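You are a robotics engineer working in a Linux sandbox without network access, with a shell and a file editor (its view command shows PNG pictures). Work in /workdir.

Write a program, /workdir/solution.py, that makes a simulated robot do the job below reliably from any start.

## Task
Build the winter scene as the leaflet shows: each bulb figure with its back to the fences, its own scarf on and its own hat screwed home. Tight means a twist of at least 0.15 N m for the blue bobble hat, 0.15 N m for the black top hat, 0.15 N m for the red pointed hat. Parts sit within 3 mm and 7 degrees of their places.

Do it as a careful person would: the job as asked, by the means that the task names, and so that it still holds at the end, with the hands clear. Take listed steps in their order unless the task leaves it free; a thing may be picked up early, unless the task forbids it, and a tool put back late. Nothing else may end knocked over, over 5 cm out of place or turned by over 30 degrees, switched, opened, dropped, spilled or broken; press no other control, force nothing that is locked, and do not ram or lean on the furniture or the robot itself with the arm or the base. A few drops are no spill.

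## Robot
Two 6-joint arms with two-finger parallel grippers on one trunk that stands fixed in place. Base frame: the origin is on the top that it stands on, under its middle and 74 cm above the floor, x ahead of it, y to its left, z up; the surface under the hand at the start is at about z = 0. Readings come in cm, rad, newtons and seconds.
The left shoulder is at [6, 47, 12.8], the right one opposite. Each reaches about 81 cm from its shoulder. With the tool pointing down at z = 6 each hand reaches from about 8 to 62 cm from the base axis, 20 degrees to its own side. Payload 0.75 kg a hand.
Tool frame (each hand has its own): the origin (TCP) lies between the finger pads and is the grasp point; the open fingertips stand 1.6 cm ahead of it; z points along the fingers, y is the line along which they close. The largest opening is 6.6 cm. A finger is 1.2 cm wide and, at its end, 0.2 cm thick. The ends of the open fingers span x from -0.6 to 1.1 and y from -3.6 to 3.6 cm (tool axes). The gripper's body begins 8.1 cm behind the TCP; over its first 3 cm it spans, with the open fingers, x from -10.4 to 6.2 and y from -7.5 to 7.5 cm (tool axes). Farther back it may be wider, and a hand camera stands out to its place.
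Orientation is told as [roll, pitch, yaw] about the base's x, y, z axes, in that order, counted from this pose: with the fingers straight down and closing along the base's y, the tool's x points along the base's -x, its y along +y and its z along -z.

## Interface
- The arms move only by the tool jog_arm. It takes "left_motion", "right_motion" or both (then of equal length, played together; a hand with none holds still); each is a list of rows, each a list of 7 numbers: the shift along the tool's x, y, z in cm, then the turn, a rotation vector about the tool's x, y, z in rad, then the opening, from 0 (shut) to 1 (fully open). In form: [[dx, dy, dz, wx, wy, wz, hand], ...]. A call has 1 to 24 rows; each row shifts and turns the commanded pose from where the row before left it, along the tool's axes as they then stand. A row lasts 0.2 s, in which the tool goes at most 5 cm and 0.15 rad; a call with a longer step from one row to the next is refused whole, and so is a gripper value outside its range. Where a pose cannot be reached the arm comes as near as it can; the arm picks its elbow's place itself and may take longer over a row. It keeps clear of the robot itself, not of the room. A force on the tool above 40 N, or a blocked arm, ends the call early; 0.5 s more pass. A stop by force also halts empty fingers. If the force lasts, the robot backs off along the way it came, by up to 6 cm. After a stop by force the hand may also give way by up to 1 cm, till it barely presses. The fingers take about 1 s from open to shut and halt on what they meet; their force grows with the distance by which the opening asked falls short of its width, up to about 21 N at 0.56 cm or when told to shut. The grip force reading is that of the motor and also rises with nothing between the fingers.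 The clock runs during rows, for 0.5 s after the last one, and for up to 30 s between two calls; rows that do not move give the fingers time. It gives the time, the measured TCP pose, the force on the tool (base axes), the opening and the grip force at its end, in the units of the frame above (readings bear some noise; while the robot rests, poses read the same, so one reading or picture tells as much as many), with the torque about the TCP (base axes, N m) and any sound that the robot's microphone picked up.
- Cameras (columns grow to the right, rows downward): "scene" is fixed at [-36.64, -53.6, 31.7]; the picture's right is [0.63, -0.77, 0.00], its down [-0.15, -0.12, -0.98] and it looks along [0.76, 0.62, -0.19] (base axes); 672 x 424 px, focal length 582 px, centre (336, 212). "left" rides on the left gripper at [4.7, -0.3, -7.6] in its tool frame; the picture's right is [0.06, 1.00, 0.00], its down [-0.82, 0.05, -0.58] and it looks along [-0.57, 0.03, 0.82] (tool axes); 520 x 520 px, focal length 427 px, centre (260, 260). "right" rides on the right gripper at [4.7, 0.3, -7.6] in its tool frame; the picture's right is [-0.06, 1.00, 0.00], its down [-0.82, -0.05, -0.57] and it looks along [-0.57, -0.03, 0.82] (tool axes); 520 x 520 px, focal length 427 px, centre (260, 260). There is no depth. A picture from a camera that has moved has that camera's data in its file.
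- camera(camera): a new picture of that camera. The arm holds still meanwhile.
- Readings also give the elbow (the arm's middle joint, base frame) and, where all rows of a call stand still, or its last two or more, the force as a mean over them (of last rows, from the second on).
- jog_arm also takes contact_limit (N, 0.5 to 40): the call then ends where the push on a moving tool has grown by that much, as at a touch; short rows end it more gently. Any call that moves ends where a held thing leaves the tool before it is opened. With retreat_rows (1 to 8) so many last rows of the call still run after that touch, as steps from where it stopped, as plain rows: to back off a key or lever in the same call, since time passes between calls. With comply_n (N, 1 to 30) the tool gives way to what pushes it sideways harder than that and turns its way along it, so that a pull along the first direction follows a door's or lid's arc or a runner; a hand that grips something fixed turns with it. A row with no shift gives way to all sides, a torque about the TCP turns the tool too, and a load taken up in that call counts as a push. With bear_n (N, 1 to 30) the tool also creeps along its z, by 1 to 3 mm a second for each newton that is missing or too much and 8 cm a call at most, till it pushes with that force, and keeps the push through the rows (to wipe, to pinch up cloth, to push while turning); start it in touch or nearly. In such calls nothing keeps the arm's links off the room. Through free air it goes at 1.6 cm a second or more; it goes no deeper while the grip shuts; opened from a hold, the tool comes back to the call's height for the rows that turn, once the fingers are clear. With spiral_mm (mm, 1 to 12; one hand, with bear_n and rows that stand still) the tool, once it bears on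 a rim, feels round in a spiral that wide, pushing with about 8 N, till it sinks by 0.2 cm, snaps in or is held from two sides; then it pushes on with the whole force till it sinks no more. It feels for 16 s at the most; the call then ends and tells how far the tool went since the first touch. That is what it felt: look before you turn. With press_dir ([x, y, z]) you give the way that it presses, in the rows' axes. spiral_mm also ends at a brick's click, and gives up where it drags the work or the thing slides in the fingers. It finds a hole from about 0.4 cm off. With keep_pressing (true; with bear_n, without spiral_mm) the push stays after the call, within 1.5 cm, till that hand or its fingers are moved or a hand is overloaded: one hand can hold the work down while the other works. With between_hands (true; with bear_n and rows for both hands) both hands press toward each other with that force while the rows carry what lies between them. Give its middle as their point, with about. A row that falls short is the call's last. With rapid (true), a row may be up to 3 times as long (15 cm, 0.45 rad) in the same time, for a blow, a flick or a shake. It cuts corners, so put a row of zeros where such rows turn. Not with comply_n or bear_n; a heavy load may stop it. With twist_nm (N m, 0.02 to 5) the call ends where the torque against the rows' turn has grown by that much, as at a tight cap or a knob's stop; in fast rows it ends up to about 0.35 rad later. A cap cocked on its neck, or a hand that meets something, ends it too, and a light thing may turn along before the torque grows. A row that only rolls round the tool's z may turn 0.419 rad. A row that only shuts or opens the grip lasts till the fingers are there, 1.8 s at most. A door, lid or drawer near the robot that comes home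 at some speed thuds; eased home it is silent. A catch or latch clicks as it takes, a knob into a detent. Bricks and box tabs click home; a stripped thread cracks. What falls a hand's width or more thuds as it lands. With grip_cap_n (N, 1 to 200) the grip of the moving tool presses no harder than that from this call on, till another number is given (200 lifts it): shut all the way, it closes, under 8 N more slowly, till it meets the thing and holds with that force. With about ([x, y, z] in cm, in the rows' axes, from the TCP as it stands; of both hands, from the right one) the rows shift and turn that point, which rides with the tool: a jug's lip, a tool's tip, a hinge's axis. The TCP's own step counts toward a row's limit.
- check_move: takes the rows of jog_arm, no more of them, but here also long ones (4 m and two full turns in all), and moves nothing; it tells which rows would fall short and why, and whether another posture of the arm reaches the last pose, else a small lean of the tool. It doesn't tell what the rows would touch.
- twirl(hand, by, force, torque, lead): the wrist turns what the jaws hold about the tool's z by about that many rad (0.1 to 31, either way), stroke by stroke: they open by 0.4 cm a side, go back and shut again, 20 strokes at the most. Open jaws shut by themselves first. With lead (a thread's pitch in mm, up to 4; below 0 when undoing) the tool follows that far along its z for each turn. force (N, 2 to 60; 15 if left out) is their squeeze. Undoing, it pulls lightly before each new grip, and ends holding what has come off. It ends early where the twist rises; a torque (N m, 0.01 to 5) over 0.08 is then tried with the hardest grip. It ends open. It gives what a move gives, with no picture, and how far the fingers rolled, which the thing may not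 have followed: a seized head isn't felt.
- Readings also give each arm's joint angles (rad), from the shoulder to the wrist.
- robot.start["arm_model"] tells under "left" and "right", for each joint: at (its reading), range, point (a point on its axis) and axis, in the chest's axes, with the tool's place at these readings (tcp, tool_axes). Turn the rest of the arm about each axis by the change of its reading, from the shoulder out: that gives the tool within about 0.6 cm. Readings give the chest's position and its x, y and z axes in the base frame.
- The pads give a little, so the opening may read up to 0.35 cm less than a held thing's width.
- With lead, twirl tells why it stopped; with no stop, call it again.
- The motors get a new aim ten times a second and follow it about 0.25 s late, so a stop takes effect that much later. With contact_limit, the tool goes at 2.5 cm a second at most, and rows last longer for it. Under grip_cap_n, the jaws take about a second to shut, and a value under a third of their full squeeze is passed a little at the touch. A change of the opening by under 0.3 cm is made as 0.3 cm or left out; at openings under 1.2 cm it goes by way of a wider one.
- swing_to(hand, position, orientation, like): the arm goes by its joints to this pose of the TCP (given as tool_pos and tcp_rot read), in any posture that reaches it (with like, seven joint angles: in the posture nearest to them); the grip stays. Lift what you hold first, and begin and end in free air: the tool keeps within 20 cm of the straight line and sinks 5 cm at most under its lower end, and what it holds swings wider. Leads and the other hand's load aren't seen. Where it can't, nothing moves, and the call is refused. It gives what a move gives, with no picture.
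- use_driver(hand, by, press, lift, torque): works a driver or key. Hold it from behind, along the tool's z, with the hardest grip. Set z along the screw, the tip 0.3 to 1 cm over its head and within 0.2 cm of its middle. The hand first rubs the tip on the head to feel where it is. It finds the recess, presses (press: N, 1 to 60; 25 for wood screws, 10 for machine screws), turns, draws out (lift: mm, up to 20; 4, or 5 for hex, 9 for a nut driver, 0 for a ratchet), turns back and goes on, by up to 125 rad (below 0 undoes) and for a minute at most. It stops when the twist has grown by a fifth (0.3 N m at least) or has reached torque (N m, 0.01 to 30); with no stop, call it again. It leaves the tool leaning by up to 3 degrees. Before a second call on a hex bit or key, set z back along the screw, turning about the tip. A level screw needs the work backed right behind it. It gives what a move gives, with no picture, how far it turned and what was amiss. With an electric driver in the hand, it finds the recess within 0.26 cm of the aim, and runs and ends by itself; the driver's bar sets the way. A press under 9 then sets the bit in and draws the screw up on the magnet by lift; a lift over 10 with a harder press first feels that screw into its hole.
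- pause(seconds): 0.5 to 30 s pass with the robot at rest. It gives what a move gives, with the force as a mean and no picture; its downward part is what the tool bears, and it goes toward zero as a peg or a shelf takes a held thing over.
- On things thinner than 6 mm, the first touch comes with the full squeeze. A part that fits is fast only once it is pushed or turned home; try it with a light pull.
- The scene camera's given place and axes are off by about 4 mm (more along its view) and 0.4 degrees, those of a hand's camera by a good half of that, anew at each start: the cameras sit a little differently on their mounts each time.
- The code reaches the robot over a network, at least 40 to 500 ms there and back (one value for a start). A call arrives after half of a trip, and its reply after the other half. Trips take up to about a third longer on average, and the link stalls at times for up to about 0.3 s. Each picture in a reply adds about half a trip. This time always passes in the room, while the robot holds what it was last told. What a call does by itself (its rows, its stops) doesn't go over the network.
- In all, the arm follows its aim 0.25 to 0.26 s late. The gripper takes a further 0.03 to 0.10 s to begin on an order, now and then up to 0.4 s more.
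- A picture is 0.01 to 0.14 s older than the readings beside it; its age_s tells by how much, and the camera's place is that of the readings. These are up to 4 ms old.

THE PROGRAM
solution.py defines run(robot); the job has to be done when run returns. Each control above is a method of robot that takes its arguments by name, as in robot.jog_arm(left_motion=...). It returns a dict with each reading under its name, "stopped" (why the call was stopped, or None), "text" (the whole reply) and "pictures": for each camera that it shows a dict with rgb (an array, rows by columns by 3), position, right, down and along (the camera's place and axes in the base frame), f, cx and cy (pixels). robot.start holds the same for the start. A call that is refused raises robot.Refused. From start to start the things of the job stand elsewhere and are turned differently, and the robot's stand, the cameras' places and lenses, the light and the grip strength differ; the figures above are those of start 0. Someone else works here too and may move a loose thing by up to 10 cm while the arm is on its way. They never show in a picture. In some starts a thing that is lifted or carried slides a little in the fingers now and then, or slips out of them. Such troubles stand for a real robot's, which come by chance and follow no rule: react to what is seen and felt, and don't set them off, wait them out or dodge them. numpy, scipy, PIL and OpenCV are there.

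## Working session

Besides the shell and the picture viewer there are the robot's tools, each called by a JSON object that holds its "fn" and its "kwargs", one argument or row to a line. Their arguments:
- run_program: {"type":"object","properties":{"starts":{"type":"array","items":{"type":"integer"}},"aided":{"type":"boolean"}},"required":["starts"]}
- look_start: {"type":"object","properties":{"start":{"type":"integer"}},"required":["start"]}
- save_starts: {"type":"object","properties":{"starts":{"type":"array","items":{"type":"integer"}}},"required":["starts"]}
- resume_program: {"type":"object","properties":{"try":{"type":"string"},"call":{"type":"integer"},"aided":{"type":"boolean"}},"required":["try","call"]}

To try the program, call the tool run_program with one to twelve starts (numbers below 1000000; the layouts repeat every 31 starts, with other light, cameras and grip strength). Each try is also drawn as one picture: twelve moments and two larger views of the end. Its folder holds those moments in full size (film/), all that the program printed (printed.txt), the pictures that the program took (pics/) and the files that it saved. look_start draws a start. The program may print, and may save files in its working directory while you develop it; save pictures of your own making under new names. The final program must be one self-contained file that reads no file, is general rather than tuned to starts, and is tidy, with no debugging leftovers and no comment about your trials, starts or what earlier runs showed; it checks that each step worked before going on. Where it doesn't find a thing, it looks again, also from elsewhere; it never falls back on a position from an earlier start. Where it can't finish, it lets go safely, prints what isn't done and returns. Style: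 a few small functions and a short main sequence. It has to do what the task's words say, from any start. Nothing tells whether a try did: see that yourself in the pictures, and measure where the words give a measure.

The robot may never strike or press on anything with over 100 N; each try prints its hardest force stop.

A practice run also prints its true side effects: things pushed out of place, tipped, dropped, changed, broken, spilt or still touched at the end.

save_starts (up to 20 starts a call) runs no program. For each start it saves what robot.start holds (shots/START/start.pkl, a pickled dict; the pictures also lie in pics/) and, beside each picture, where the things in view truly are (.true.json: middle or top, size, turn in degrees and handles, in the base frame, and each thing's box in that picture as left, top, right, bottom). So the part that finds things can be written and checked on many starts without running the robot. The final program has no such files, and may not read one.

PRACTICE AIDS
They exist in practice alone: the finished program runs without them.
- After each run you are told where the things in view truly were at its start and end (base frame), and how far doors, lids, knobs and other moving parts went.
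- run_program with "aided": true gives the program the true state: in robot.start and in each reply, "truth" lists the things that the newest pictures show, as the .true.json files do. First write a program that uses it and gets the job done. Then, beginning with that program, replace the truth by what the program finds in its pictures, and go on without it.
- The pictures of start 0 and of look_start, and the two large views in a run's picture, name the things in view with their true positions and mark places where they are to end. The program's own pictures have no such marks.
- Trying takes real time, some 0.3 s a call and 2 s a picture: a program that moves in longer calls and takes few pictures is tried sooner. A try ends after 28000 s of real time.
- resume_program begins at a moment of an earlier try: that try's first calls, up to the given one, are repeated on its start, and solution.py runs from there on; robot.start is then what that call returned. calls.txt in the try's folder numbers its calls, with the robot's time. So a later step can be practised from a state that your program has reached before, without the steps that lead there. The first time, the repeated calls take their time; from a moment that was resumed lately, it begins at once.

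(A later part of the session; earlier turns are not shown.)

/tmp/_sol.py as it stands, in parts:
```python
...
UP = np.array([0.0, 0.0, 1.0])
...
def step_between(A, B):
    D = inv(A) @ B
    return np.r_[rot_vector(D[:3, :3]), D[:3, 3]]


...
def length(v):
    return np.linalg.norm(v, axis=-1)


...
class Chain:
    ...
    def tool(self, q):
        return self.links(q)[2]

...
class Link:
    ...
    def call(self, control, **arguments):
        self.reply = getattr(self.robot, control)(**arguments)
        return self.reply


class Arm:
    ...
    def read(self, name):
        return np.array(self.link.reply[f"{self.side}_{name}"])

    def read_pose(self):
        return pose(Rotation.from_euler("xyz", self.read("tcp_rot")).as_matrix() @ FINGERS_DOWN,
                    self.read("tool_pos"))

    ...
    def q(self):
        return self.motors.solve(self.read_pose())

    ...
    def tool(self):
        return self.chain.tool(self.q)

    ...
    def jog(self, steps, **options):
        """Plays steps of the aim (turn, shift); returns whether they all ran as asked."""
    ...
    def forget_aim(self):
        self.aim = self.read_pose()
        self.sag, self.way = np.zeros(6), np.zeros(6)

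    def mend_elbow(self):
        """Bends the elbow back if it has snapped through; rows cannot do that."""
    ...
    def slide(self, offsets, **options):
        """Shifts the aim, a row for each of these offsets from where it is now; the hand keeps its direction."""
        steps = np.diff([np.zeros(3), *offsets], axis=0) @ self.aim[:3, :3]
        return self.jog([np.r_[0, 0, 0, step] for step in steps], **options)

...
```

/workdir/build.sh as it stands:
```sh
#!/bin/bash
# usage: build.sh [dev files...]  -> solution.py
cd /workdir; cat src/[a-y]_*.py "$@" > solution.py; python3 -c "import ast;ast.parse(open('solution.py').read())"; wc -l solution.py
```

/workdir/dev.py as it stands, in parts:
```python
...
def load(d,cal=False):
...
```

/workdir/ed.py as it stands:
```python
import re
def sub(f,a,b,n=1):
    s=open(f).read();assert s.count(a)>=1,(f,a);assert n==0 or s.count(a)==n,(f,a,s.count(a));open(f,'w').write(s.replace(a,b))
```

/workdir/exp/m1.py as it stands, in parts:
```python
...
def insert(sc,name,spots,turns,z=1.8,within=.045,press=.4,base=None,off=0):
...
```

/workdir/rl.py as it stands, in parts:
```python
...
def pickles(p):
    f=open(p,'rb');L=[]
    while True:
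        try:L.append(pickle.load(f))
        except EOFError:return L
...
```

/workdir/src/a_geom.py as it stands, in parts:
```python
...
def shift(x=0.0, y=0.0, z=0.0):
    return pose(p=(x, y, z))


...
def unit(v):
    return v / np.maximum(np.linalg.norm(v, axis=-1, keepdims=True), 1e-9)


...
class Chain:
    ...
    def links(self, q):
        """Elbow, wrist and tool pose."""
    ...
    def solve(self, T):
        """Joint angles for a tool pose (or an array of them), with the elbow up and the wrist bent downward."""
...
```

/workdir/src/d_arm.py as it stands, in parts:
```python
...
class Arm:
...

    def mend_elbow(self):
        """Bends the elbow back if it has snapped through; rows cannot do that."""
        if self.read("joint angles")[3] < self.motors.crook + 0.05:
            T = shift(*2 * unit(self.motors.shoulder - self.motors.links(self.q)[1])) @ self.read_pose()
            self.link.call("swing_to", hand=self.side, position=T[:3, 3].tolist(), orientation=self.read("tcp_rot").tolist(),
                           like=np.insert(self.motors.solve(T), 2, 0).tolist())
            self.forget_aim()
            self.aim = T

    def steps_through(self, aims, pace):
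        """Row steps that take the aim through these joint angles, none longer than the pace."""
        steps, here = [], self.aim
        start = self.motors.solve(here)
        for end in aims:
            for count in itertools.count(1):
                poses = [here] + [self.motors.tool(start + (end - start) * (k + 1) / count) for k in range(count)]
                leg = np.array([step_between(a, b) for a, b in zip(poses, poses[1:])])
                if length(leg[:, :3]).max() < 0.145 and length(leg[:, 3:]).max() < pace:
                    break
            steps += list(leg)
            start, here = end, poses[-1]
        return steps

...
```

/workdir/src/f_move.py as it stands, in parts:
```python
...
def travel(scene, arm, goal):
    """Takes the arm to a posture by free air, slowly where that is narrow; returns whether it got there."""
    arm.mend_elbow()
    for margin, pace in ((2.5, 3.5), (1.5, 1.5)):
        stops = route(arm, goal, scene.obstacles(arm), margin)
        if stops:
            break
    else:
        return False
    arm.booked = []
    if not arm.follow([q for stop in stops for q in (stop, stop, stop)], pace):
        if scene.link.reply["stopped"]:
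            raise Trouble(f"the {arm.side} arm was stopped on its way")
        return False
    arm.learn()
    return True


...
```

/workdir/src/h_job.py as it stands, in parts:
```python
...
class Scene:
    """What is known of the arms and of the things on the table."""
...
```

```bash
cd /workdir && grep -n "!! " runs/042_start41/out.txt | head -4 | cut -c1-330; sed -n 888,900p runs/042_start41/calls.txt; cat > exp/mend.py <<'E'

def run(robot):
    import pickle
    class R:
        start=pickle.load(open('/workdir/runs/042_start41/start.pkl','rb'))
        def __getattr__(s,k):return getattr(robot,k)
    sc=Scene(R());sc.link.call('pause',seconds=.5)
    for a in sc.arms:
        a.forget_aim();print(a.side,a.read('joint angles'),a.motors.crook,a.read('tool_pos'),a.q.round(2))
        a.mend_elbow();print(a.side,a.read('joint angles'),a.read('tool_pos'),a.q.round(2),sc.link.reply['stopped'])
E
./build.sh src/z_main.py exp/mend.py
```

```text
181: 1825   !!  [' row 1 (row 1: joint 3 at its end (1 is at the shoulder); short by 2.1 cm and 0.105 rad)'] [(array([ 0.67,  0.96,  0.28,  0.57,  1.85, -1.2 ]), array([44., -3., 17.]), array([26.4, 21.1, 14.6]))] advance
182: 1826   !!  [' row 1 (row 1: joint 3 at its end (1 is at the shoulder); short by 1.1 cm and 0.052 rad)'] [(array([ 0.67,  0.97,  0.26,  0.59,  1.84, -1.2 ]), array([44., -2., 18.]), array([22.8, 17.8,  9.1]))] advance
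183: 1828   !! stopped in row 4 (right hand): the force on the tool passed its limit at 40 N (the readings are from [] [(array([ 0.67,  0.98,  0.26,  0.63,  2.02, -1.07]), array([41., -5., 17.]), array([4.8, 4. , 4.5]))] advance
189: 1852  !!  ['heard: thud'] [(array([ 0.04, -0.54,  1.87,  0.05,  1.46,  0.04]), array([32., 45., 30.]), array([ 3.7, -2.5,  3.3]))] 
888 1811.3 s jog_arm
889 1811.4 s camera
890 1817.0 s jog_arm
891 1818.0 s jog_arm
892 1823.3 s jog_arm
893 1823.4 s camera
894 1825.0 s jog_arm
895 1826.0 s jog_arm
896 1827.7 s jog_arm
897 1830.5 s jog_arm
898 1832.6 s jog_arm
899 1832.6 s camera
900 1836.0 s jog_arm
2310 solution.py
```

{"fn": "resume_program", "kwargs": {
  "try": "042_start41",
  "call": 894
}}

```text
start 41: the program ran to its end; ended at 1828 s after 2 calls; force stops 1, the hardest at 40 N; side effects: snow fence1 is still touched; picture: runs/056_start41/film.png
truly, at the start (base frame, cm): pale blue plaque middle [29.2, 8.3, 0.9], turned -22.0 degrees; penguin bulb middle [44.2, 37.3, 6.6], turned -98.0 degrees; yellow scarf ring middle [31.0, -30.3, 2.0], turned 90.0 degrees; snowman bulb middle [43.2, 29.9, 6.6], turned -8.0 degrees; red scarf ring middle [31.0, -14.7, 2.0], turned 90.0 degrees; elf bulb middle [45.2, 44.7, 6.6], turned -98.0 degrees; purple scarf ring middle [31.0, -22.5, 2.0], turned 90.0 degrees; wooden fir tree middle [38.0, 46.5, 5.7], turned -150.0 degrees; craft stick fence middle [29.2, 45.4, 4.0], turned -98.0 degrees; wooden fir tree middle [36.7, 32.8, 5.7], turned -113.0 degrees; craft stick fence middle [27.6, 33.5, 4.0], turned -98.0 degrees; blue bobble hat middle [41.9, -15.1, 3.1], turned -77.0 degrees; black top hat middle [46.9, -30.5, 2.5], turned -96.0 degrees; red pointed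 hat middle [49.5, -16.4, 2.0], turned 46.0 degrees; figure board middle [37.3, 38.2, 1.2], turned -98.0 degrees; hat board middle [37.0, -22.5, 0.8], turned -90.0 degrees
truly, at the end (base frame, cm): pale blue plaque middle [29.3, 8.3, 0.9], turned -22.0 degrees; penguin bulb middle [19.9, 9.1, 6.5], turned -25.0 degrees; yellow scarf ring middle [19.9, 9.1, 7.4], turned -28.0 degrees; snowman bulb middle [28.2, 5.7, 6.5], turned -25.0 degrees; red scarf ring middle [28.1, 5.7, 7.4], turned -87.0 degrees; elf bulb middle [36.5, 2.2, 6.5], turned -25.0 degrees; purple scarf ring middle [36.4, 2.2, 7.4], turned -87.0 degrees; wooden fir tree middle [38.0, 46.5, 5.7], turned -150.0 degrees; craft stick fence middle [26.7, 14.7, 3.9], turned 158.0 degrees; wooden fir tree middle [36.6, 32.8, 5.7], turned -113.0 degrees; craft stick fence middle [35.4, 11.2, 5.5], turned 158.0 degrees; blue bobble hat middle [19.9, 9.1, 12.4], turned 48.0 degrees; black top hat middle [28.2, 5.7, 11.8], turned 150.0 degrees; red pointed hat middle [36.5, 2.2, 13.2], turned -154.0 degrees; winter scene leaflet middle [63.0, 7.5, 13.3], turned -90.0 degrees; hat board middle [37.0, -22.5, 0.8], turned -90.0 degrees
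left [0.859 0.422 0.    1.45  0.061 1.274 0.464] 0.19575206945618356 [35.33 11.23  8.85] [0.86 0.42 1.45 0.06 1.27 0.46]
left [0.859 0.422 0.    1.45  0.061 1.274 0.464] [35.33 11.23  8.85] [0.86 0.42 1.45 0.06 1.27 0.46] None
right [ 0.667  1.042  0.     0.112  0.586  1.925 -1.152] 0.1959286761869476 [43.87 -3.99 17.87] [ 0.67  0.98  0.25  0.58  1.87 -1.19]
right [ 0.668  1.093  0.     0.141  0.59   1.99  -1.133] [42.92 -4.93 14.29] [ 0.67  1.05  0.22  0.58  1.96 -1.16] stopped (right hand): the force on the tool passed its limit at 40 N (the readings are from after the stop); the commanded pose is now the measured one
```

```bash
cd /workdir && cat > exp/mend.py <<'E'

def run(robot):
    import pickle
    class R:
        start=pickle.load(open('/workdir/runs/042_start41/start.pkl','rb'))
        def __getattr__(s,k):return getattr(robot,k)
    sc=Scene(R());sc.link.call('pause',seconds=.5)
    a=sc.arms[1];a.forget_aim()
    T=shift(z=8)@shift(*8*unit(a.motors.shoulder-a.motors.links(a.q)[1]))@a.read_pose();rot_=a.read('tcp_rot').tolist()
    for k in range(4):
        r=sc.link.call("swing_to", hand=a.side, position=T[:3, 3].tolist(), orientation=rot_,like=np.insert(a.motors.solve(T), 2, 0).tolist())
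        print(a.side,a.read('joint angles'),a.read('tool_pos'),a.read('force'),r['stopped'],a.motors.solve(T).round(2))
        if not r['stopped']:break
E
./build.sh src/z_main.py exp/mend.py; sed -n '/^class Chain/,$p' src/a_geom.py
```

```text
2313 solution.py
class Chain:
    """Kinematics of one arm: waist, shoulder, elbow and a wrist whose three axes meet.

    Joint angles are the motors' readings; offsets and stand tell how the true arm differs from them.
    """

    def __init__(self, model, chest):
        points, at = np.array(model["point"]), model["at"]
        upper = points[3] - points[1]
        self.sign = model["axis"][0][2]
        self.shoulder = points[1] + chest
        self.upper, self.fore = length(upper), length(points[5] - points[3])
        self.hand = length(model["tcp"] - points[5])
        self.crook = np.arctan2(length(upper[:2]), upper[2]) * np.sign(upper[0]) - at[1]
        self.low, self.high = np.delete(model["range"], 2, axis=0).T
        self.low[[0, 1, 2, 4]], self.high[0] = (-WAIST_LIMIT, BACK_LIMIT, self.crook + 0.2, 0.25), WAIST_LIMIT
        self.offsets, self.stand = np.zeros(6), shift(*self.shoulder)

    def links(self, q):
        """Elbow, wrist and tool pose."""
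        q = q + self.offsets
        waist = self.stand[:3, :3] @ rot_z(self.sign * q[0])
        elbow = self.stand[:3, 3] + waist @ rot_y(q[1] + self.crook)[:, 2] * self.upper
        fore = waist @ rot_y(q[1] + q[2])
        wrist = elbow + fore[:, 2] * self.fore
        R = fore @ rot_z(self.sign * q[3]) @ rot_y(q[4]) @ rot_z(self.sign * q[5])
        return elbow, wrist, pose(R, wrist + R[:, 2] * self.hand)

    def tool(self, q):
        return self.links(q)[2]

    def solve(self, T):
        """Joint angles for a tool pose (or an array of them), with the elbow up and the wrist bent downward."""
        T = inv(self.stand) @ T
        w = T[..., :3, 3] - T[..., :3, 2] * self.hand
        bend = np.arccos(np.clip((length(w) ** 2 - self.upper ** 2 - self.fore ** 2) / (2 * self.upper * self.fore), -1, 1))
        tip = np.arctan2(length(w[..., :2]), w[..., 2])
        tip = tip - np.arctan2(self.fore * np.sin(bend), self.upper + self.fore * np.cos(bend))
        waist = np.arctan2(w[..., 1], w[..., 0])
        level = (T[..., 0, :3] + 1j * T[..., 1, :3]) * np.exp(-1j * waist)[..., None]
        steep = (T[..., 2, :3] + 1j * level.real) * np.exp(-1j * (tip + bend))[..., None]
        x, y, z = steep.imag, level.imag, steep.real  # the tool's axes along those of the forearm
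        return wrap(np.stack([self.sign * waist, tip - self.crook, bend + self.crook,
                              self.sign * np.arctan2(y[..., 2], x[..., 2]), np.arccos(np.clip(z[..., 2], -1, 1)),
                              self.sign * np.arctan2(z[..., 1], -z[..., 0])], -1) - self.offsets)

    def slack(self, q):
        """How far the joints are from their ends, a straight elbow and a straight wrist."""
        return np.minimum(q - self.low, self.high - q).min(-1)

    def eased(self, q):
        """The nearest posture that is fit for quick moves, in which a stretched elbow could snap through."""
        return np.clip(q, self.low + [0.06, 0.06, 0.27, 0.06, 0.06, 0.06], self.high - 0.06)
```

{"fn": "resume_program", "kwargs": {
  "try": "042_start41",
  "call": 894
}}

```text
start 41: the program ran to its end; ended at 1828 s after 2 calls; force stops 0; side effects: snow fence1 is still touched; picture: runs/057_start41/film.png
truly, at the start (base frame, cm): pale blue plaque middle [29.2, 8.3, 0.9], turned -22.0 degrees; penguin bulb middle [44.2, 37.3, 6.6], turned -98.0 degrees; yellow scarf ring middle [31.0, -30.3, 2.0], turned 90.0 degrees; snowman bulb middle [43.2, 29.9, 6.6], turned -8.0 degrees; red scarf ring middle [31.0, -14.7, 2.0], turned 90.0 degrees; elf bulb middle [45.2, 44.7, 6.6], turned -98.0 degrees; purple scarf ring middle [31.0, -22.5, 2.0], turned 90.0 degrees; wooden fir tree middle [38.0, 46.5, 5.7], turned -150.0 degrees; craft stick fence middle [29.2, 45.4, 4.0], turned -98.0 degrees; wooden fir tree middle [36.7, 32.8, 5.7], turned -113.0 degrees; craft stick fence middle [27.6, 33.5, 4.0], turned -98.0 degrees; blue bobble hat middle [41.9, -15.1, 3.1], turned -77.0 degrees; black top hat middle [46.9, -30.5, 2.5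], turned -96.0 degrees; red pointed hat middle [49.5, -16.4, 2.0], turned 46.0 degrees; figure board middle [37.3, 38.2, 1.2], turned -98.0 degrees; hat board middle [37.0, -22.5, 0.8], turned -90.0 degrees
truly, at the end (base frame, cm): pale blue plaque middle [29.3, 8.3, 0.9], turned -22.0 degrees; penguin bulb middle [19.9, 9.1, 6.5], turned -25.0 degrees; yellow scarf ring middle [19.9, 9.1, 7.4], turned -28.0 degrees; snowman bulb middle [28.2, 5.7, 6.5], turned -25.0 degrees; red scarf ring middle [28.1, 5.7, 7.4], turned -87.0 degrees; elf bulb middle [36.5, 2.2, 6.5], turned -25.0 degrees; purple scarf ring middle [36.4, 2.2, 7.4], turned -87.0 degrees; wooden fir tree middle [38.0, 46.5, 5.7], turned -150.0 degrees; craft stick fence middle [26.7, 14.7, 3.9], turned 158.0 degrees; wooden fir tree middle [36.6, 32.8, 5.7], turned -113.0 degrees; craft stick fence middle [35.4, 11.3, 5.5], turned 158.0 degrees; blue bobble hat middle [19.9, 9.1, 12.4], turned 48.0 degrees; black top hat middle [28.2, 5.7, 11.8], turned 150.0 degrees; red pointed hat middle [36.5, 2.2, 13.2], turned -154.0 degrees; hat board middle [37.0, -22.5, 0.8], turned -90.0 degrees; winter scene leaflet middle [63.0, 7.5, 13.3], turned -90.0 degrees
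right [ 0.668  1.007  0.     0.103  0.623  2.094 -1.065] [41.09 -6.39 20.16] [27.3 22.1 15. ] None [ 0.67  0.48  0.98  0.55  1.67 -1.32]
```

```bash
cd /workdir && cat > exp/mend.py <<'E'

def run(robot):
    import pickle
    class R:
        start=pickle.load(open('/workdir/runs/042_start41/start.pkl','rb'))
        def __getattr__(s,k):return getattr(robot,k)
    sc=Scene(R());sc.link.call('pause',seconds=.5)
    a=sc.arms[1];a.forget_aim();print(R.start['arm_model']['right']['range'])
    T=shift(z=8)@shift(*8*unit(a.motors.shoulder-a.motors.links(a.q)[1]))@a.read_pose();rot_=a.read('tcp_rot').tolist()
    for k in range(3):
        r=sc.link.call("swing_to", hand=a.side, position=T[:3, 3].tolist(), orientation=rot_,like=np.insert(a.motors.solve(T), 2, 0).tolist())
        print(a.side,a.read('joint angles'),a.read('tool_pos'),a.read('force'),r['stopped'],a.motors.solve(T).round(2),T[:3,3],r['text'].split('chest axes')[1][60:])
E
./build.sh src/z_main.py exp/mend.py
```

```text
2312 solution.py
```

{"fn": "resume_program", "kwargs": {
  "try": "042_start41",
  "call": 894
}}

```text
start 41: the program ran to its end; ended at 1830 s after 4 calls; force stops 0; side effects: snow fence1 is still touched; picture: runs/058_start41/film.png
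truly, at the start (base frame, cm): pale blue plaque middle [29.2, 8.3, 0.9], turned -22.0 degrees; penguin bulb middle [44.2, 37.3, 6.6], turned -98.0 degrees; yellow scarf ring middle [31.0, -30.3, 2.0], turned 90.0 degrees; snowman bulb middle [43.2, 29.9, 6.6], turned -8.0 degrees; red scarf ring middle [31.0, -14.7, 2.0], turned 90.0 degrees; elf bulb middle [45.2, 44.7, 6.6], turned -98.0 degrees; purple scarf ring middle [31.0, -22.5, 2.0], turned 90.0 degrees; wooden fir tree middle [38.0, 46.5, 5.7], turned -150.0 degrees; craft stick fence middle [29.2, 45.4, 4.0], turned -98.0 degrees; wooden fir tree middle [36.7, 32.8, 5.7], turned -113.0 degrees; craft stick fence middle [27.6, 33.5, 4.0], turned -98.0 degrees; blue bobble hat middle [41.9, -15.1, 3.1], turned -77.0 degrees; black top hat middle [46.9, -30.5, 2.5], turned -96.0 degrees; red pointed hat middle [49.5, -16.4, 2.0], turned 46.0 degrees; figure board middle [37.3, 38.2, 1.2], turned -98.0 degrees; hat board middle [37.0, -22.5, 0.8], turned -90.0 degrees
truly, at the end (base frame, cm): pale blue plaque middle [29.3, 8.3, 0.9], turned -22.0 degrees; penguin bulb middle [19.9, 9.1, 6.5], turned -25.0 degrees; yellow scarf ring middle [19.9, 9.1, 7.4], turned -28.0 degrees; snowman bulb middle [28.2, 5.7, 6.5], turned -25.0 degrees; red scarf ring middle [28.1, 5.7, 7.4], turned -87.0 degrees; elf bulb middle [36.5, 2.2, 6.5], turned -25.0 degrees; purple scarf ring middle [36.4, 2.2, 7.4], turned -87.0 degrees; wooden fir tree middle [38.0, 46.5, 5.7], turned -150.0 degrees; craft stick fence middle [26.7, 14.7, 3.9], turned 158.0 degrees; wooden fir tree middle [36.6, 32.8, 5.7], turned -113.0 degrees; craft stick fence middle [35.4, 11.3, 5.4], turned 158.0 degrees; blue bobble hat middle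 [19.9, 9.1, 12.4], turned 48.0 degrees; black top hat middle [28.2, 5.7, 11.8], turned 150.0 degrees; red pointed hat middle [36.5, 2.2, 13.2], turned -154.0 degrees; hat board middle [37.0, -22.5, 0.8], turned -90.0 degrees; winter scene leaflet middle [63.0, 7.5, 13.3], turned -90.0 degrees
[[-3.05433, 3.05433], [-1.81514, 1.22173], [0.0, 0.0], [0.03491, 3.10669], [-3.05433, 3.05433], [-1.8326, 2.19911], [-3.05433, 3.05433]]
right [ 0.67   1.021  0.     0.103  0.614  2.077 -1.066] [41.4  -6.01 19.26] [25.9 21.  10.2] None [ 0.67  0.48  0.98  0.55  1.67 -1.32] [38.01536441 -8.59235424 22.94740224] 
right [ 0.672  1.021  0.     0.103  0.614  2.077 -1.066] [41.39 -6.01 19.29] [25.  19.8 10.8] None [ 0.67  0.48  0.98  0.55  1.67 -1.32] [38.01536441 -8.59235424 22.94740224] 
right [ 0.672  1.021  0.     0.103  0.614  2.077 -1.066] [41.39 -6.01 19.31] [25.7 20.1 10.1] None [ 0.67  0.48  0.98  0.55  1.67 -1.32] [38.01536441 -8.59235424 22.94740224]
```

```bash
cd /workdir && cat > exp/mend.py <<'E'

def run(robot):
    import pickle
    class R:
        start=pickle.load(open('/workdir/runs/042_start41/start.pkl','rb'))
        def __getattr__(s,k):return getattr(robot,k)
    sc=Scene(R());sc.link.call('pause',seconds=.5)
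    a=sc.arms[1];a.forget_aim()
    def show(t):print(t,a.read('joint angles'),a.read('tool_pos'),a.read('force'),sc.link.reply['stopped'],sc.link.reply['text'].split('chest axes')[1][60:200])
    out=unit(a.motors.links(a.q)[1]-a.motors.shoulder)
    a.slide([out*k*.5+UP*k*.5 for k in range(1,6)]);show('out')
    out=unit(a.motors.links(a.q)[1]-a.motors.shoulder)
    a.slide([-out*k*.1 for k in range(1,12)]);show('in')
    a.slide([-out*k*.5 for k in range(1,12)]);show('in')
E
./build.sh src/z_main.py exp/mend.py; sed -n 183,200p runs/042_start41/out.txt | cut -c1-250
```

```text
2314 solution.py
 1828   !! stopped in row 4 (right hand): the force on the tool passed its limit at 40 N (the readings are from [] [(array([ 0.67,  0.98,  0.26,  0.63,  2.02, -1.07]), array([41., -5., 17.]), array([4.8, 4. , 4.5]))] advance
Trying again: the right arm was stopped on its way.
 1828  put_away
 1828  set_down
 1836  load [162, 163, 164] s0.46 n349 d[-0.25 -0.09 -0.28] t1.4 y0.4 Tmm[-1.2 -0.2  1.3] tilt 2/1 yaw1
 1845  home d[ 0.04 -0.29  0.09] t0.6 y-0.3 [-0.5  0.1 14.6] 0.71
 1852  !!  ['heard: thud'] [(array([ 0.04, -0.54,  1.87,  0.05,  1.46,  0.04]), array([32., 45., 30.]), array([ 3.7, -2.5,  3.3]))] 
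 1856  !! stopped in row 16 (right hand): the force on the tool passed its limit at 40 N (the readings are fro [] [(array([ 0.48,  0.81,  0.26, -0.03,  2.13,  0.12]), array([ 52., -23.,  24.]), array([17.9,  8.7, 10.5]))] 
 1856  review
 1877   !! stopped in row 5 (right hand): the force on the tool passed its limit at 40 N (the readings are from [] [(array([ 0.5 ,  0.86,  0.22,  0.11,  2.14, -0.19]), array([ 51., -20.,  22.]), array([11.1,  6.9,  7.1]))] review
Stopped: the right arm was stopped on its way.
Not done: right fence, left tree, right tree.
 1886  final penguin [-0.02  0.02  0.06] tilt 0 yaw -3.0
 1886  final snowman [-0.05 -0.02  0.06] tilt 0 yaw -3.0
 1886  final elf [-0.04 -0.16  0.06] tilt 0 yaw -3.0
 1886  final yellow scarf [-0.02  0.02  0.  ] tilt 2 yaw -0.0
 1886  final red scarf [-0.1  -0.15  0.  ] tilt 3 yaw -0.0
 1886  final purple scarf [-0.13 -0.2   0.  ] tilt 3 yaw -0.0
```

{"fn": "resume_program", "kwargs": {
  "try": "042_start41",
  "call": 894
}}

```text
start 41: the program ran to its end; ended at 1830 s after 4 calls; force stops 1, the hardest at 40 N; side effects: snow fence1 is still touched; picture: runs/059_start41/film.png
truly, at the start (base frame, cm): pale blue plaque middle [29.2, 8.3, 0.9], turned -22.0 degrees; penguin bulb middle [44.2, 37.3, 6.6], turned -98.0 degrees; yellow scarf ring middle [31.0, -30.3, 2.0], turned 90.0 degrees; snowman bulb middle [43.2, 29.9, 6.6], turned -8.0 degrees; red scarf ring middle [31.0, -14.7, 2.0], turned 90.0 degrees; elf bulb middle [45.2, 44.7, 6.6], turned -98.0 degrees; purple scarf ring middle [31.0, -22.5, 2.0], turned 90.0 degrees; wooden fir tree middle [38.0, 46.5, 5.7], turned -150.0 degrees; craft stick fence middle [29.2, 45.4, 4.0], turned -98.0 degrees; wooden fir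 tree middle [36.7, 32.8, 5.7], turned -113.0 degrees; craft stick fence middle [27.6, 33.5, 4.0], turned -98.0 degrees; blue bobble hat middle [41.9, -15.1, 3.1], turned -77.0 degrees; black top hat middle [46.9, -30.5, 2.5], turned -96.0 degrees; red pointed hat middle [49.5, -16.4, 2.0], turned 46.0 degrees; figure board middle [37.3, 38.2, 1.2], turned -98.0 degrees; hat board middle [37.0, -22.5, 0.8], turned -90.0 degrees
truly, at the end (base frame, cm): pale blue plaque middle [29.3, 8.3, 0.9], turned -22.0 degrees; penguin bulb middle [19.9, 9.1, 6.5], turned -25.0 degrees; yellow scarf ring middle [19.9, 9.1, 7.4], turned -28.0 degrees; snowman bulb middle [28.2, 5.7, 6.5], turned -25.0 degrees; red scarf ring middle [28.1, 5.7, 7.4], turned -87.0 degrees; elf bulb middle [36.5, 2.2, 6.5], turned -25.0 degrees; purple scarf ring middle [36.4, 2.2, 7.4], turned -87.0 degrees; wooden fir tree middle [38.0, 46.5, 5.7], turned -150.0 degrees; craft stick fence middle [26.7, 14.7, 3.9], turned 158.0 degrees; wooden fir tree middle [36.6, 32.8, 5.7], turned -113.0 degrees; craft stick fence middle [35.4, 11.2, 5.5], turned 158.0 degrees; blue bobble hat middle [19.9, 9.1, 12.4], turned 48.0 degrees; black top hat middle [28.2, 5.7, 11.8], turned 150.0 degrees; red pointed hat middle [36.5, 2.2, 13.2], turned -154.0 degrees; winter scene leaflet middle [63.0, 7.5, 13.3], turned -90.0 degrees; hat board middle [37.0, -22.5, 0.8], turned -90.0 degrees
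out [ 0.667  0.997  0.     0.168  0.579  1.874 -1.18 ] [44.19 -3.67 18.92] [-0.5  0.  -4.4] None 
in [ 0.667  1.023  0.     0.14   0.581  1.916 -1.155] [43.8  -4.07 18.11] [-1.2  0.  -1.3] stopped in row 7 (right hand): the force on the tool passed its limit at 40 N (the readings are from after the stop); the commanded pose is now the measured one so far: 1, the hardest at 40 N
stopped in row 7 (right hand): the force on the tool passed its limit at 40 N (the readings are from after th
in [ 0.667  1.061  0.     0.115  0.586  1.955 -1.131] [43.5  -4.4  16.69] [25.  19.6 14.7] None so far: 1, the hardest at 40 N
```

```bash
cd /workdir && cat > exp/mend.py <<'E'

def run(robot):
    import pickle
    class R:
        start=pickle.load(open('/workdir/runs/042_start41/start.pkl','rb'))
        def __getattr__(s,k):return getattr(robot,k)
    sc=Scene(R());sc.link.call('pause',seconds=.5)
    a=sc.arms[1];a.forget_aim()
    def show(t):print(t,a.read('joint angles'),a.read('tool_pos'),a.read('force'),sc.link.reply['stopped'],sc.link.reply['text'].split('chest axes')[1][60:200])
    q=a.q;q[2]=a.motors.crook;q[1]=a.read('joint angles')[1]-.06
    T0=a.aim
    def aim(q,out=0):return shift(*out*unit(a.motors.links(q)[1]-a.motors.shoulder))@a.motors.tool(q)
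    def go(Ts):
        steps=[step_between(A,B) for A,B in zip([a.aim]+Ts,Ts)];a.jog(steps)
    go([aim(q-[0,.03*k,0,0,0,0],.3) for k in range(1,7)]);show('up')
    q=q-[0,.18,0,0,0,0]
    go([aim(q+[0,.03*k,0,0,0,0],o) for k,o in ((1,.3),(2,0),(3,-.3),(3.5,-1),(3.5,-2),(3.5,-4))]);show('down')
E
./build.sh src/z_main.py exp/mend.py
```

```text
2317 solution.py
```

{"fn": "resume_program", "kwargs": {
  "try": "042_start41",
  "call": 894
}}

```text
start 41: the program ran to its end; ended at 1830 s after 3 calls; force stops 1, the hardest at 40 N; side effects: snow fence1 is still touched; picture: runs/060_start41/film.png
truly, at the start (base frame, cm): pale blue plaque middle [29.2, 8.3, 0.9], turned -22.0 degrees; penguin bulb middle [44.2, 37.3, 6.6], turned -98.0 degrees; yellow scarf ring middle [31.0, -30.3, 2.0], turned 90.0 degrees; snowman bulb middle [43.2, 29.9, 6.6], turned -8.0 degrees; red scarf ring middle [31.0, -14.7, 2.0], turned 90.0 degrees; elf bulb middle [45.2, 44.7, 6.6], turned -98.0 degrees; purple scarf ring middle [31.0, -22.5, 2.0], turned 90.0 degrees; wooden fir tree middle [38.0, 46.5, 5.7], turned -150.0 degrees; craft stick fence middle [29.2, 45.4, 4.0], turned -98.0 degrees; wooden fir tree middle [36.7, 32.8, 5.7], turned -113.0 degrees; craft stick fence middle [27.6, 33.5, 4.0], turned -98.0 degrees; blue bobble hat middle [41.9, -15.1, 3.1], turned -77.0 degrees; black top hat middle [46.9, -30.5, 2.5], turned -96.0 degrees; red pointed hat middle [49.5, -16.4, 2.0], turned 46.0 degrees; figure board middle [37.3, 38.2, 1.2], turned -98.0 degrees; hat board middle [37.0, -22.5, 0.8], turned -90.0 degrees
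truly, at the end (base frame, cm): pale blue plaque middle [29.3, 8.3, 0.9], turned -22.0 degrees; penguin bulb middle [19.9, 9.1, 6.5], turned -25.0 degrees; yellow scarf ring middle [19.9, 9.1, 7.4], turned -28.0 degrees; snowman bulb middle [28.2, 5.7, 6.5], turned -25.0 degrees; red scarf ring middle [28.1, 5.7, 7.4], turned -87.0 degrees; elf bulb middle [36.5, 2.2, 6.5], turned -25.0 degrees; purple scarf ring middle [36.4, 2.2, 7.4], turned -87.0 degrees; wooden fir tree middle [38.0, 46.5, 5.7], turned -150.0 degrees; craft stick fence middle [26.7, 14.7, 3.9], turned 158.0 degrees; wooden fir tree middle [36.6, 32.8, 5.7], turned -113.0 degrees; craft stick fence middle [35.4, 11.2, 5.4], turned 158.0 degrees; blue bobble hat middle [19.9, 9.1, 12.4], turned 48.0 degrees; black top hat middle [28.2, 5.7, 11.8], turned 150.0 degrees; red pointed hat middle [36.5, 2.2, 13.2], turned -154.0 degrees; winter scene leaflet middle [63.0, 7.5, 13.3], turned -90.0 degrees; figure board middle [37.3, 38.2, 1.2], turned -98.0 degrees
up [ 0.665  0.871  0.     0.094  0.588  1.906 -1.161] [42.84 -4.82 27.98] [23.2 18.  13.6] None 
down [ 0.667  0.927  0.     0.136  0.581  1.902 -1.171] [43.4  -4.31 23.65] [-1.2 -0.9 -4.3] stopped in row 5 (right hand): the force on the tool passed its limit at 40 N (the readings are from after the stop); the commanded pose is now the measured one so far: 1, the hardest at 40 N
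stopped in row 5 (right hand): the force on the tool passed its limit at 40 N (the readings are from after th
```

```bash
cd /workdir && cat > exp/mend.py <<'E'

def run(robot):
    import pickle
    class R:
        start=pickle.load(open('/workdir/runs/042_start41/start.pkl','rb'))
        def __getattr__(s,k):return getattr(robot,k)
    sc=Scene(R());sc.link.call('pause',seconds=.5)
    a=sc.arms[1];a.forget_aim()
    def show(t):print(t,a.read('joint angles'),a.read('tool_pos'),a.read('force'),sc.link.reply['stopped'],sc.link.reply['text'].split('chest axes')[1][60:200])
    out=unit(a.motors.links(a.q)[1]-a.motors.shoulder)
    a.slide([out*k*.5+UP*k*2.5 for k in range(1,6)]);show('out')
    a.forget_aim()
    out=unit(a.motors.links(a.q)[1]-a.motors.shoulder);up=unit(UP-out*out[2])
    a.slide([out*o-up*d for o,d in((1,0),(1,0),(0.5,3),(-1,6),(-3,7))]);show('down')
    a.slide([-out*k*.5 for k in range(1,8)]);show('in')
E
./build.sh src/z_main.py exp/mend.py
```

```text
2315 solution.py
```

{"fn": "resume_program", "kwargs": {
  "try": "042_start41",
  "call": 894
}}

```text
start 41: the program ran to its end; ended at 1829 s after 4 calls; force stops 1, the hardest at 40 N; side effects: snow fence1 is still touched; picture: runs/061_start41/film.png
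truly, at the start (base frame, cm): pale blue plaque middle [29.2, 8.3, 0.9], turned -22.0 degrees; penguin bulb middle [44.2, 37.3, 6.6], turned -98.0 degrees; yellow scarf ring middle [31.0, -30.3, 2.0], turned 90.0 degrees; snowman bulb middle [43.2, 29.9, 6.6], turned -8.0 degrees; red scarf ring middle [31.0, -14.7, 2.0], turned 90.0 degrees; elf bulb middle [45.2, 44.7, 6.6], turned -98.0 degrees; purple scarf ring middle [31.0, -22.5, 2.0], turned 90.0 degrees; wooden fir tree middle [38.0, 46.5, 5.7], turned -150.0 degrees; craft stick fence middle [29.2, 45.4, 4.0], turned -98.0 degrees; wooden fir tree middle [36.7, 32.8, 5.7], turned -113.0 degrees; craft stick fence middle [27.6, 33.5, 4.0], turned -98.0 degrees; blue bobble hat middle [41.9, -15.1, 3.1], turned -77.0 degrees; black top hat middle [46.9, -30.5, 2.5], turned -96.0 degrees; red pointed hat middle [49.5, -16.4, 2.0], turned 46.0 degrees; figure board middle [37.3, 38.2, 1.2], turned -98.0 degrees; hat board middle [37.0, -22.5, 0.8], turned -90.0 degrees
truly, at the end (base frame, cm): pale blue plaque middle [29.3, 8.3, 0.9], turned -22.0 degrees; penguin bulb middle [19.9, 9.1, 6.5], turned -25.0 degrees; yellow scarf ring middle [19.9, 9.1, 7.4], turned -28.0 degrees; snowman bulb middle [28.2, 5.7, 6.5], turned -25.0 degrees; red scarf ring middle [28.1, 5.7, 7.4], turned -87.0 degrees; elf bulb middle [36.5, 2.2, 6.5], turned -25.0 degrees; purple scarf ring middle [36.4, 2.2, 7.4], turned -87.0 degrees; wooden fir tree middle [38.0, 46.5, 5.7], turned -150.0 degrees; craft stick fence middle [26.7, 14.7, 3.9], turned 158.0 degrees; wooden fir tree middle [36.6, 32.8, 5.7], turned -113.0 degrees; craft stick fence middle [35.4, 11.2, 5.5], turned 158.0 degrees; blue bobble hat middle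 [19.9, 9.1, 12.4], turned 48.0 degrees; black top hat middle [28.2, 5.7, 11.8], turned 150.0 degrees; red pointed hat middle [36.5, 2.2, 13.2], turned -154.0 degrees; winter scene leaflet middle [63.0, 7.5, 13.3], turned -90.0 degrees; hat board middle [37.0, -22.5, 0.8], turned -90.0 degrees
out [ 0.667  1.009  0.     0.141  0.581  1.888 -1.168] [44.12 -3.72 18.98] [-0.2  0.3 -4.3] None 
down [ 0.667  1.009  0.     0.141  0.581  1.888 -1.168] [44.12 -3.72 18.99] [-0.6 -0.9 -3.5] None 
in [ 0.667  1.021  0.     0.141  0.583  1.936 -1.155] [43.51 -4.35 18.21] [4.8 3.1 3.4] stopped in row 4 (right hand): the force on the tool passed its limit at 40 N (the readings are from after the stop); the commanded pose is now the measured one so far: 1, the hardest at 40 N
stopped in row 4 (right hand): the force on the tool passed its limit at 40 N (the readings are from after th
```

```bash
cd /workdir && python - <<'E'
from ed import sub
s=open('src/d_arm.py').read()
a=s.index('    def mend_elbow');b=s.index('    def steps_through')
open('src/d_arm.py','w').write(s[:a]+s[b:])
sub('src/f_move.py','    arm.mend_elbow()\n','')
sub('src/d_arm.py','''        """Row steps that take the aim through these joint angles, none longer than the pace."""''','''        """Row steps that take the aim through these joint angles, none longer than the pace; short ones at full stretch."""''')
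sub('src/d_arm.py','''        for end in aims:
            for count in itertools.count(1):''','''        for end in aims:
            longest = min(pace, 0.3 + 16 * (min(start[2], end[2]) - self.motors.crook) ** 2)
            for count in itertools.count(1):''')
sub('src/d_arm.py','length(leg[:, 3:]).max() < pace','length(leg[:, 3:]).max() < longest')
E
python - <<'E'
from rl import *
import glob
for d in sorted(glob.glob('runs/046_*')):
    L=pickles(d+'/log.pkl')
    b=np.array([[l['read'][s+'_joint angles'][3]-.196 for s in('left','right')] for l in L])
    print(d,np.sort(np.unique(b.ravel().round(2)))[:8])
E
./build.sh src/z_main.py exp/log.py
```

```text
runs/046_start41 [0.46 0.47 0.48 0.49 0.5  0.51 0.54 0.55]
runs/046_start42 [0.48 0.5  0.51 0.53 0.54 0.55 0.56 0.57]
runs/046_start49 [0.46 0.5  0.51 0.52 0.54 0.56 0.57 0.6 ]
runs/046_start52 [0.44 0.46 0.48 0.49 0.52 0.56 0.57 0.6 ]
runs/046_start56 [0.45 0.46 0.49 0.5  0.51 0.53 0.54 0.55]
runs/046_start58 [0.34 0.45 0.46 0.47 0.49 0.5  0.51 0.53]
runs/046_start59 [0.37 0.38 0.45 0.5  0.51 0.52 0.53 0.54]
runs/046_start60 [0.4  0.45 0.46 0.49 0.51 0.53 0.55 0.56]
2444 solution.py
```

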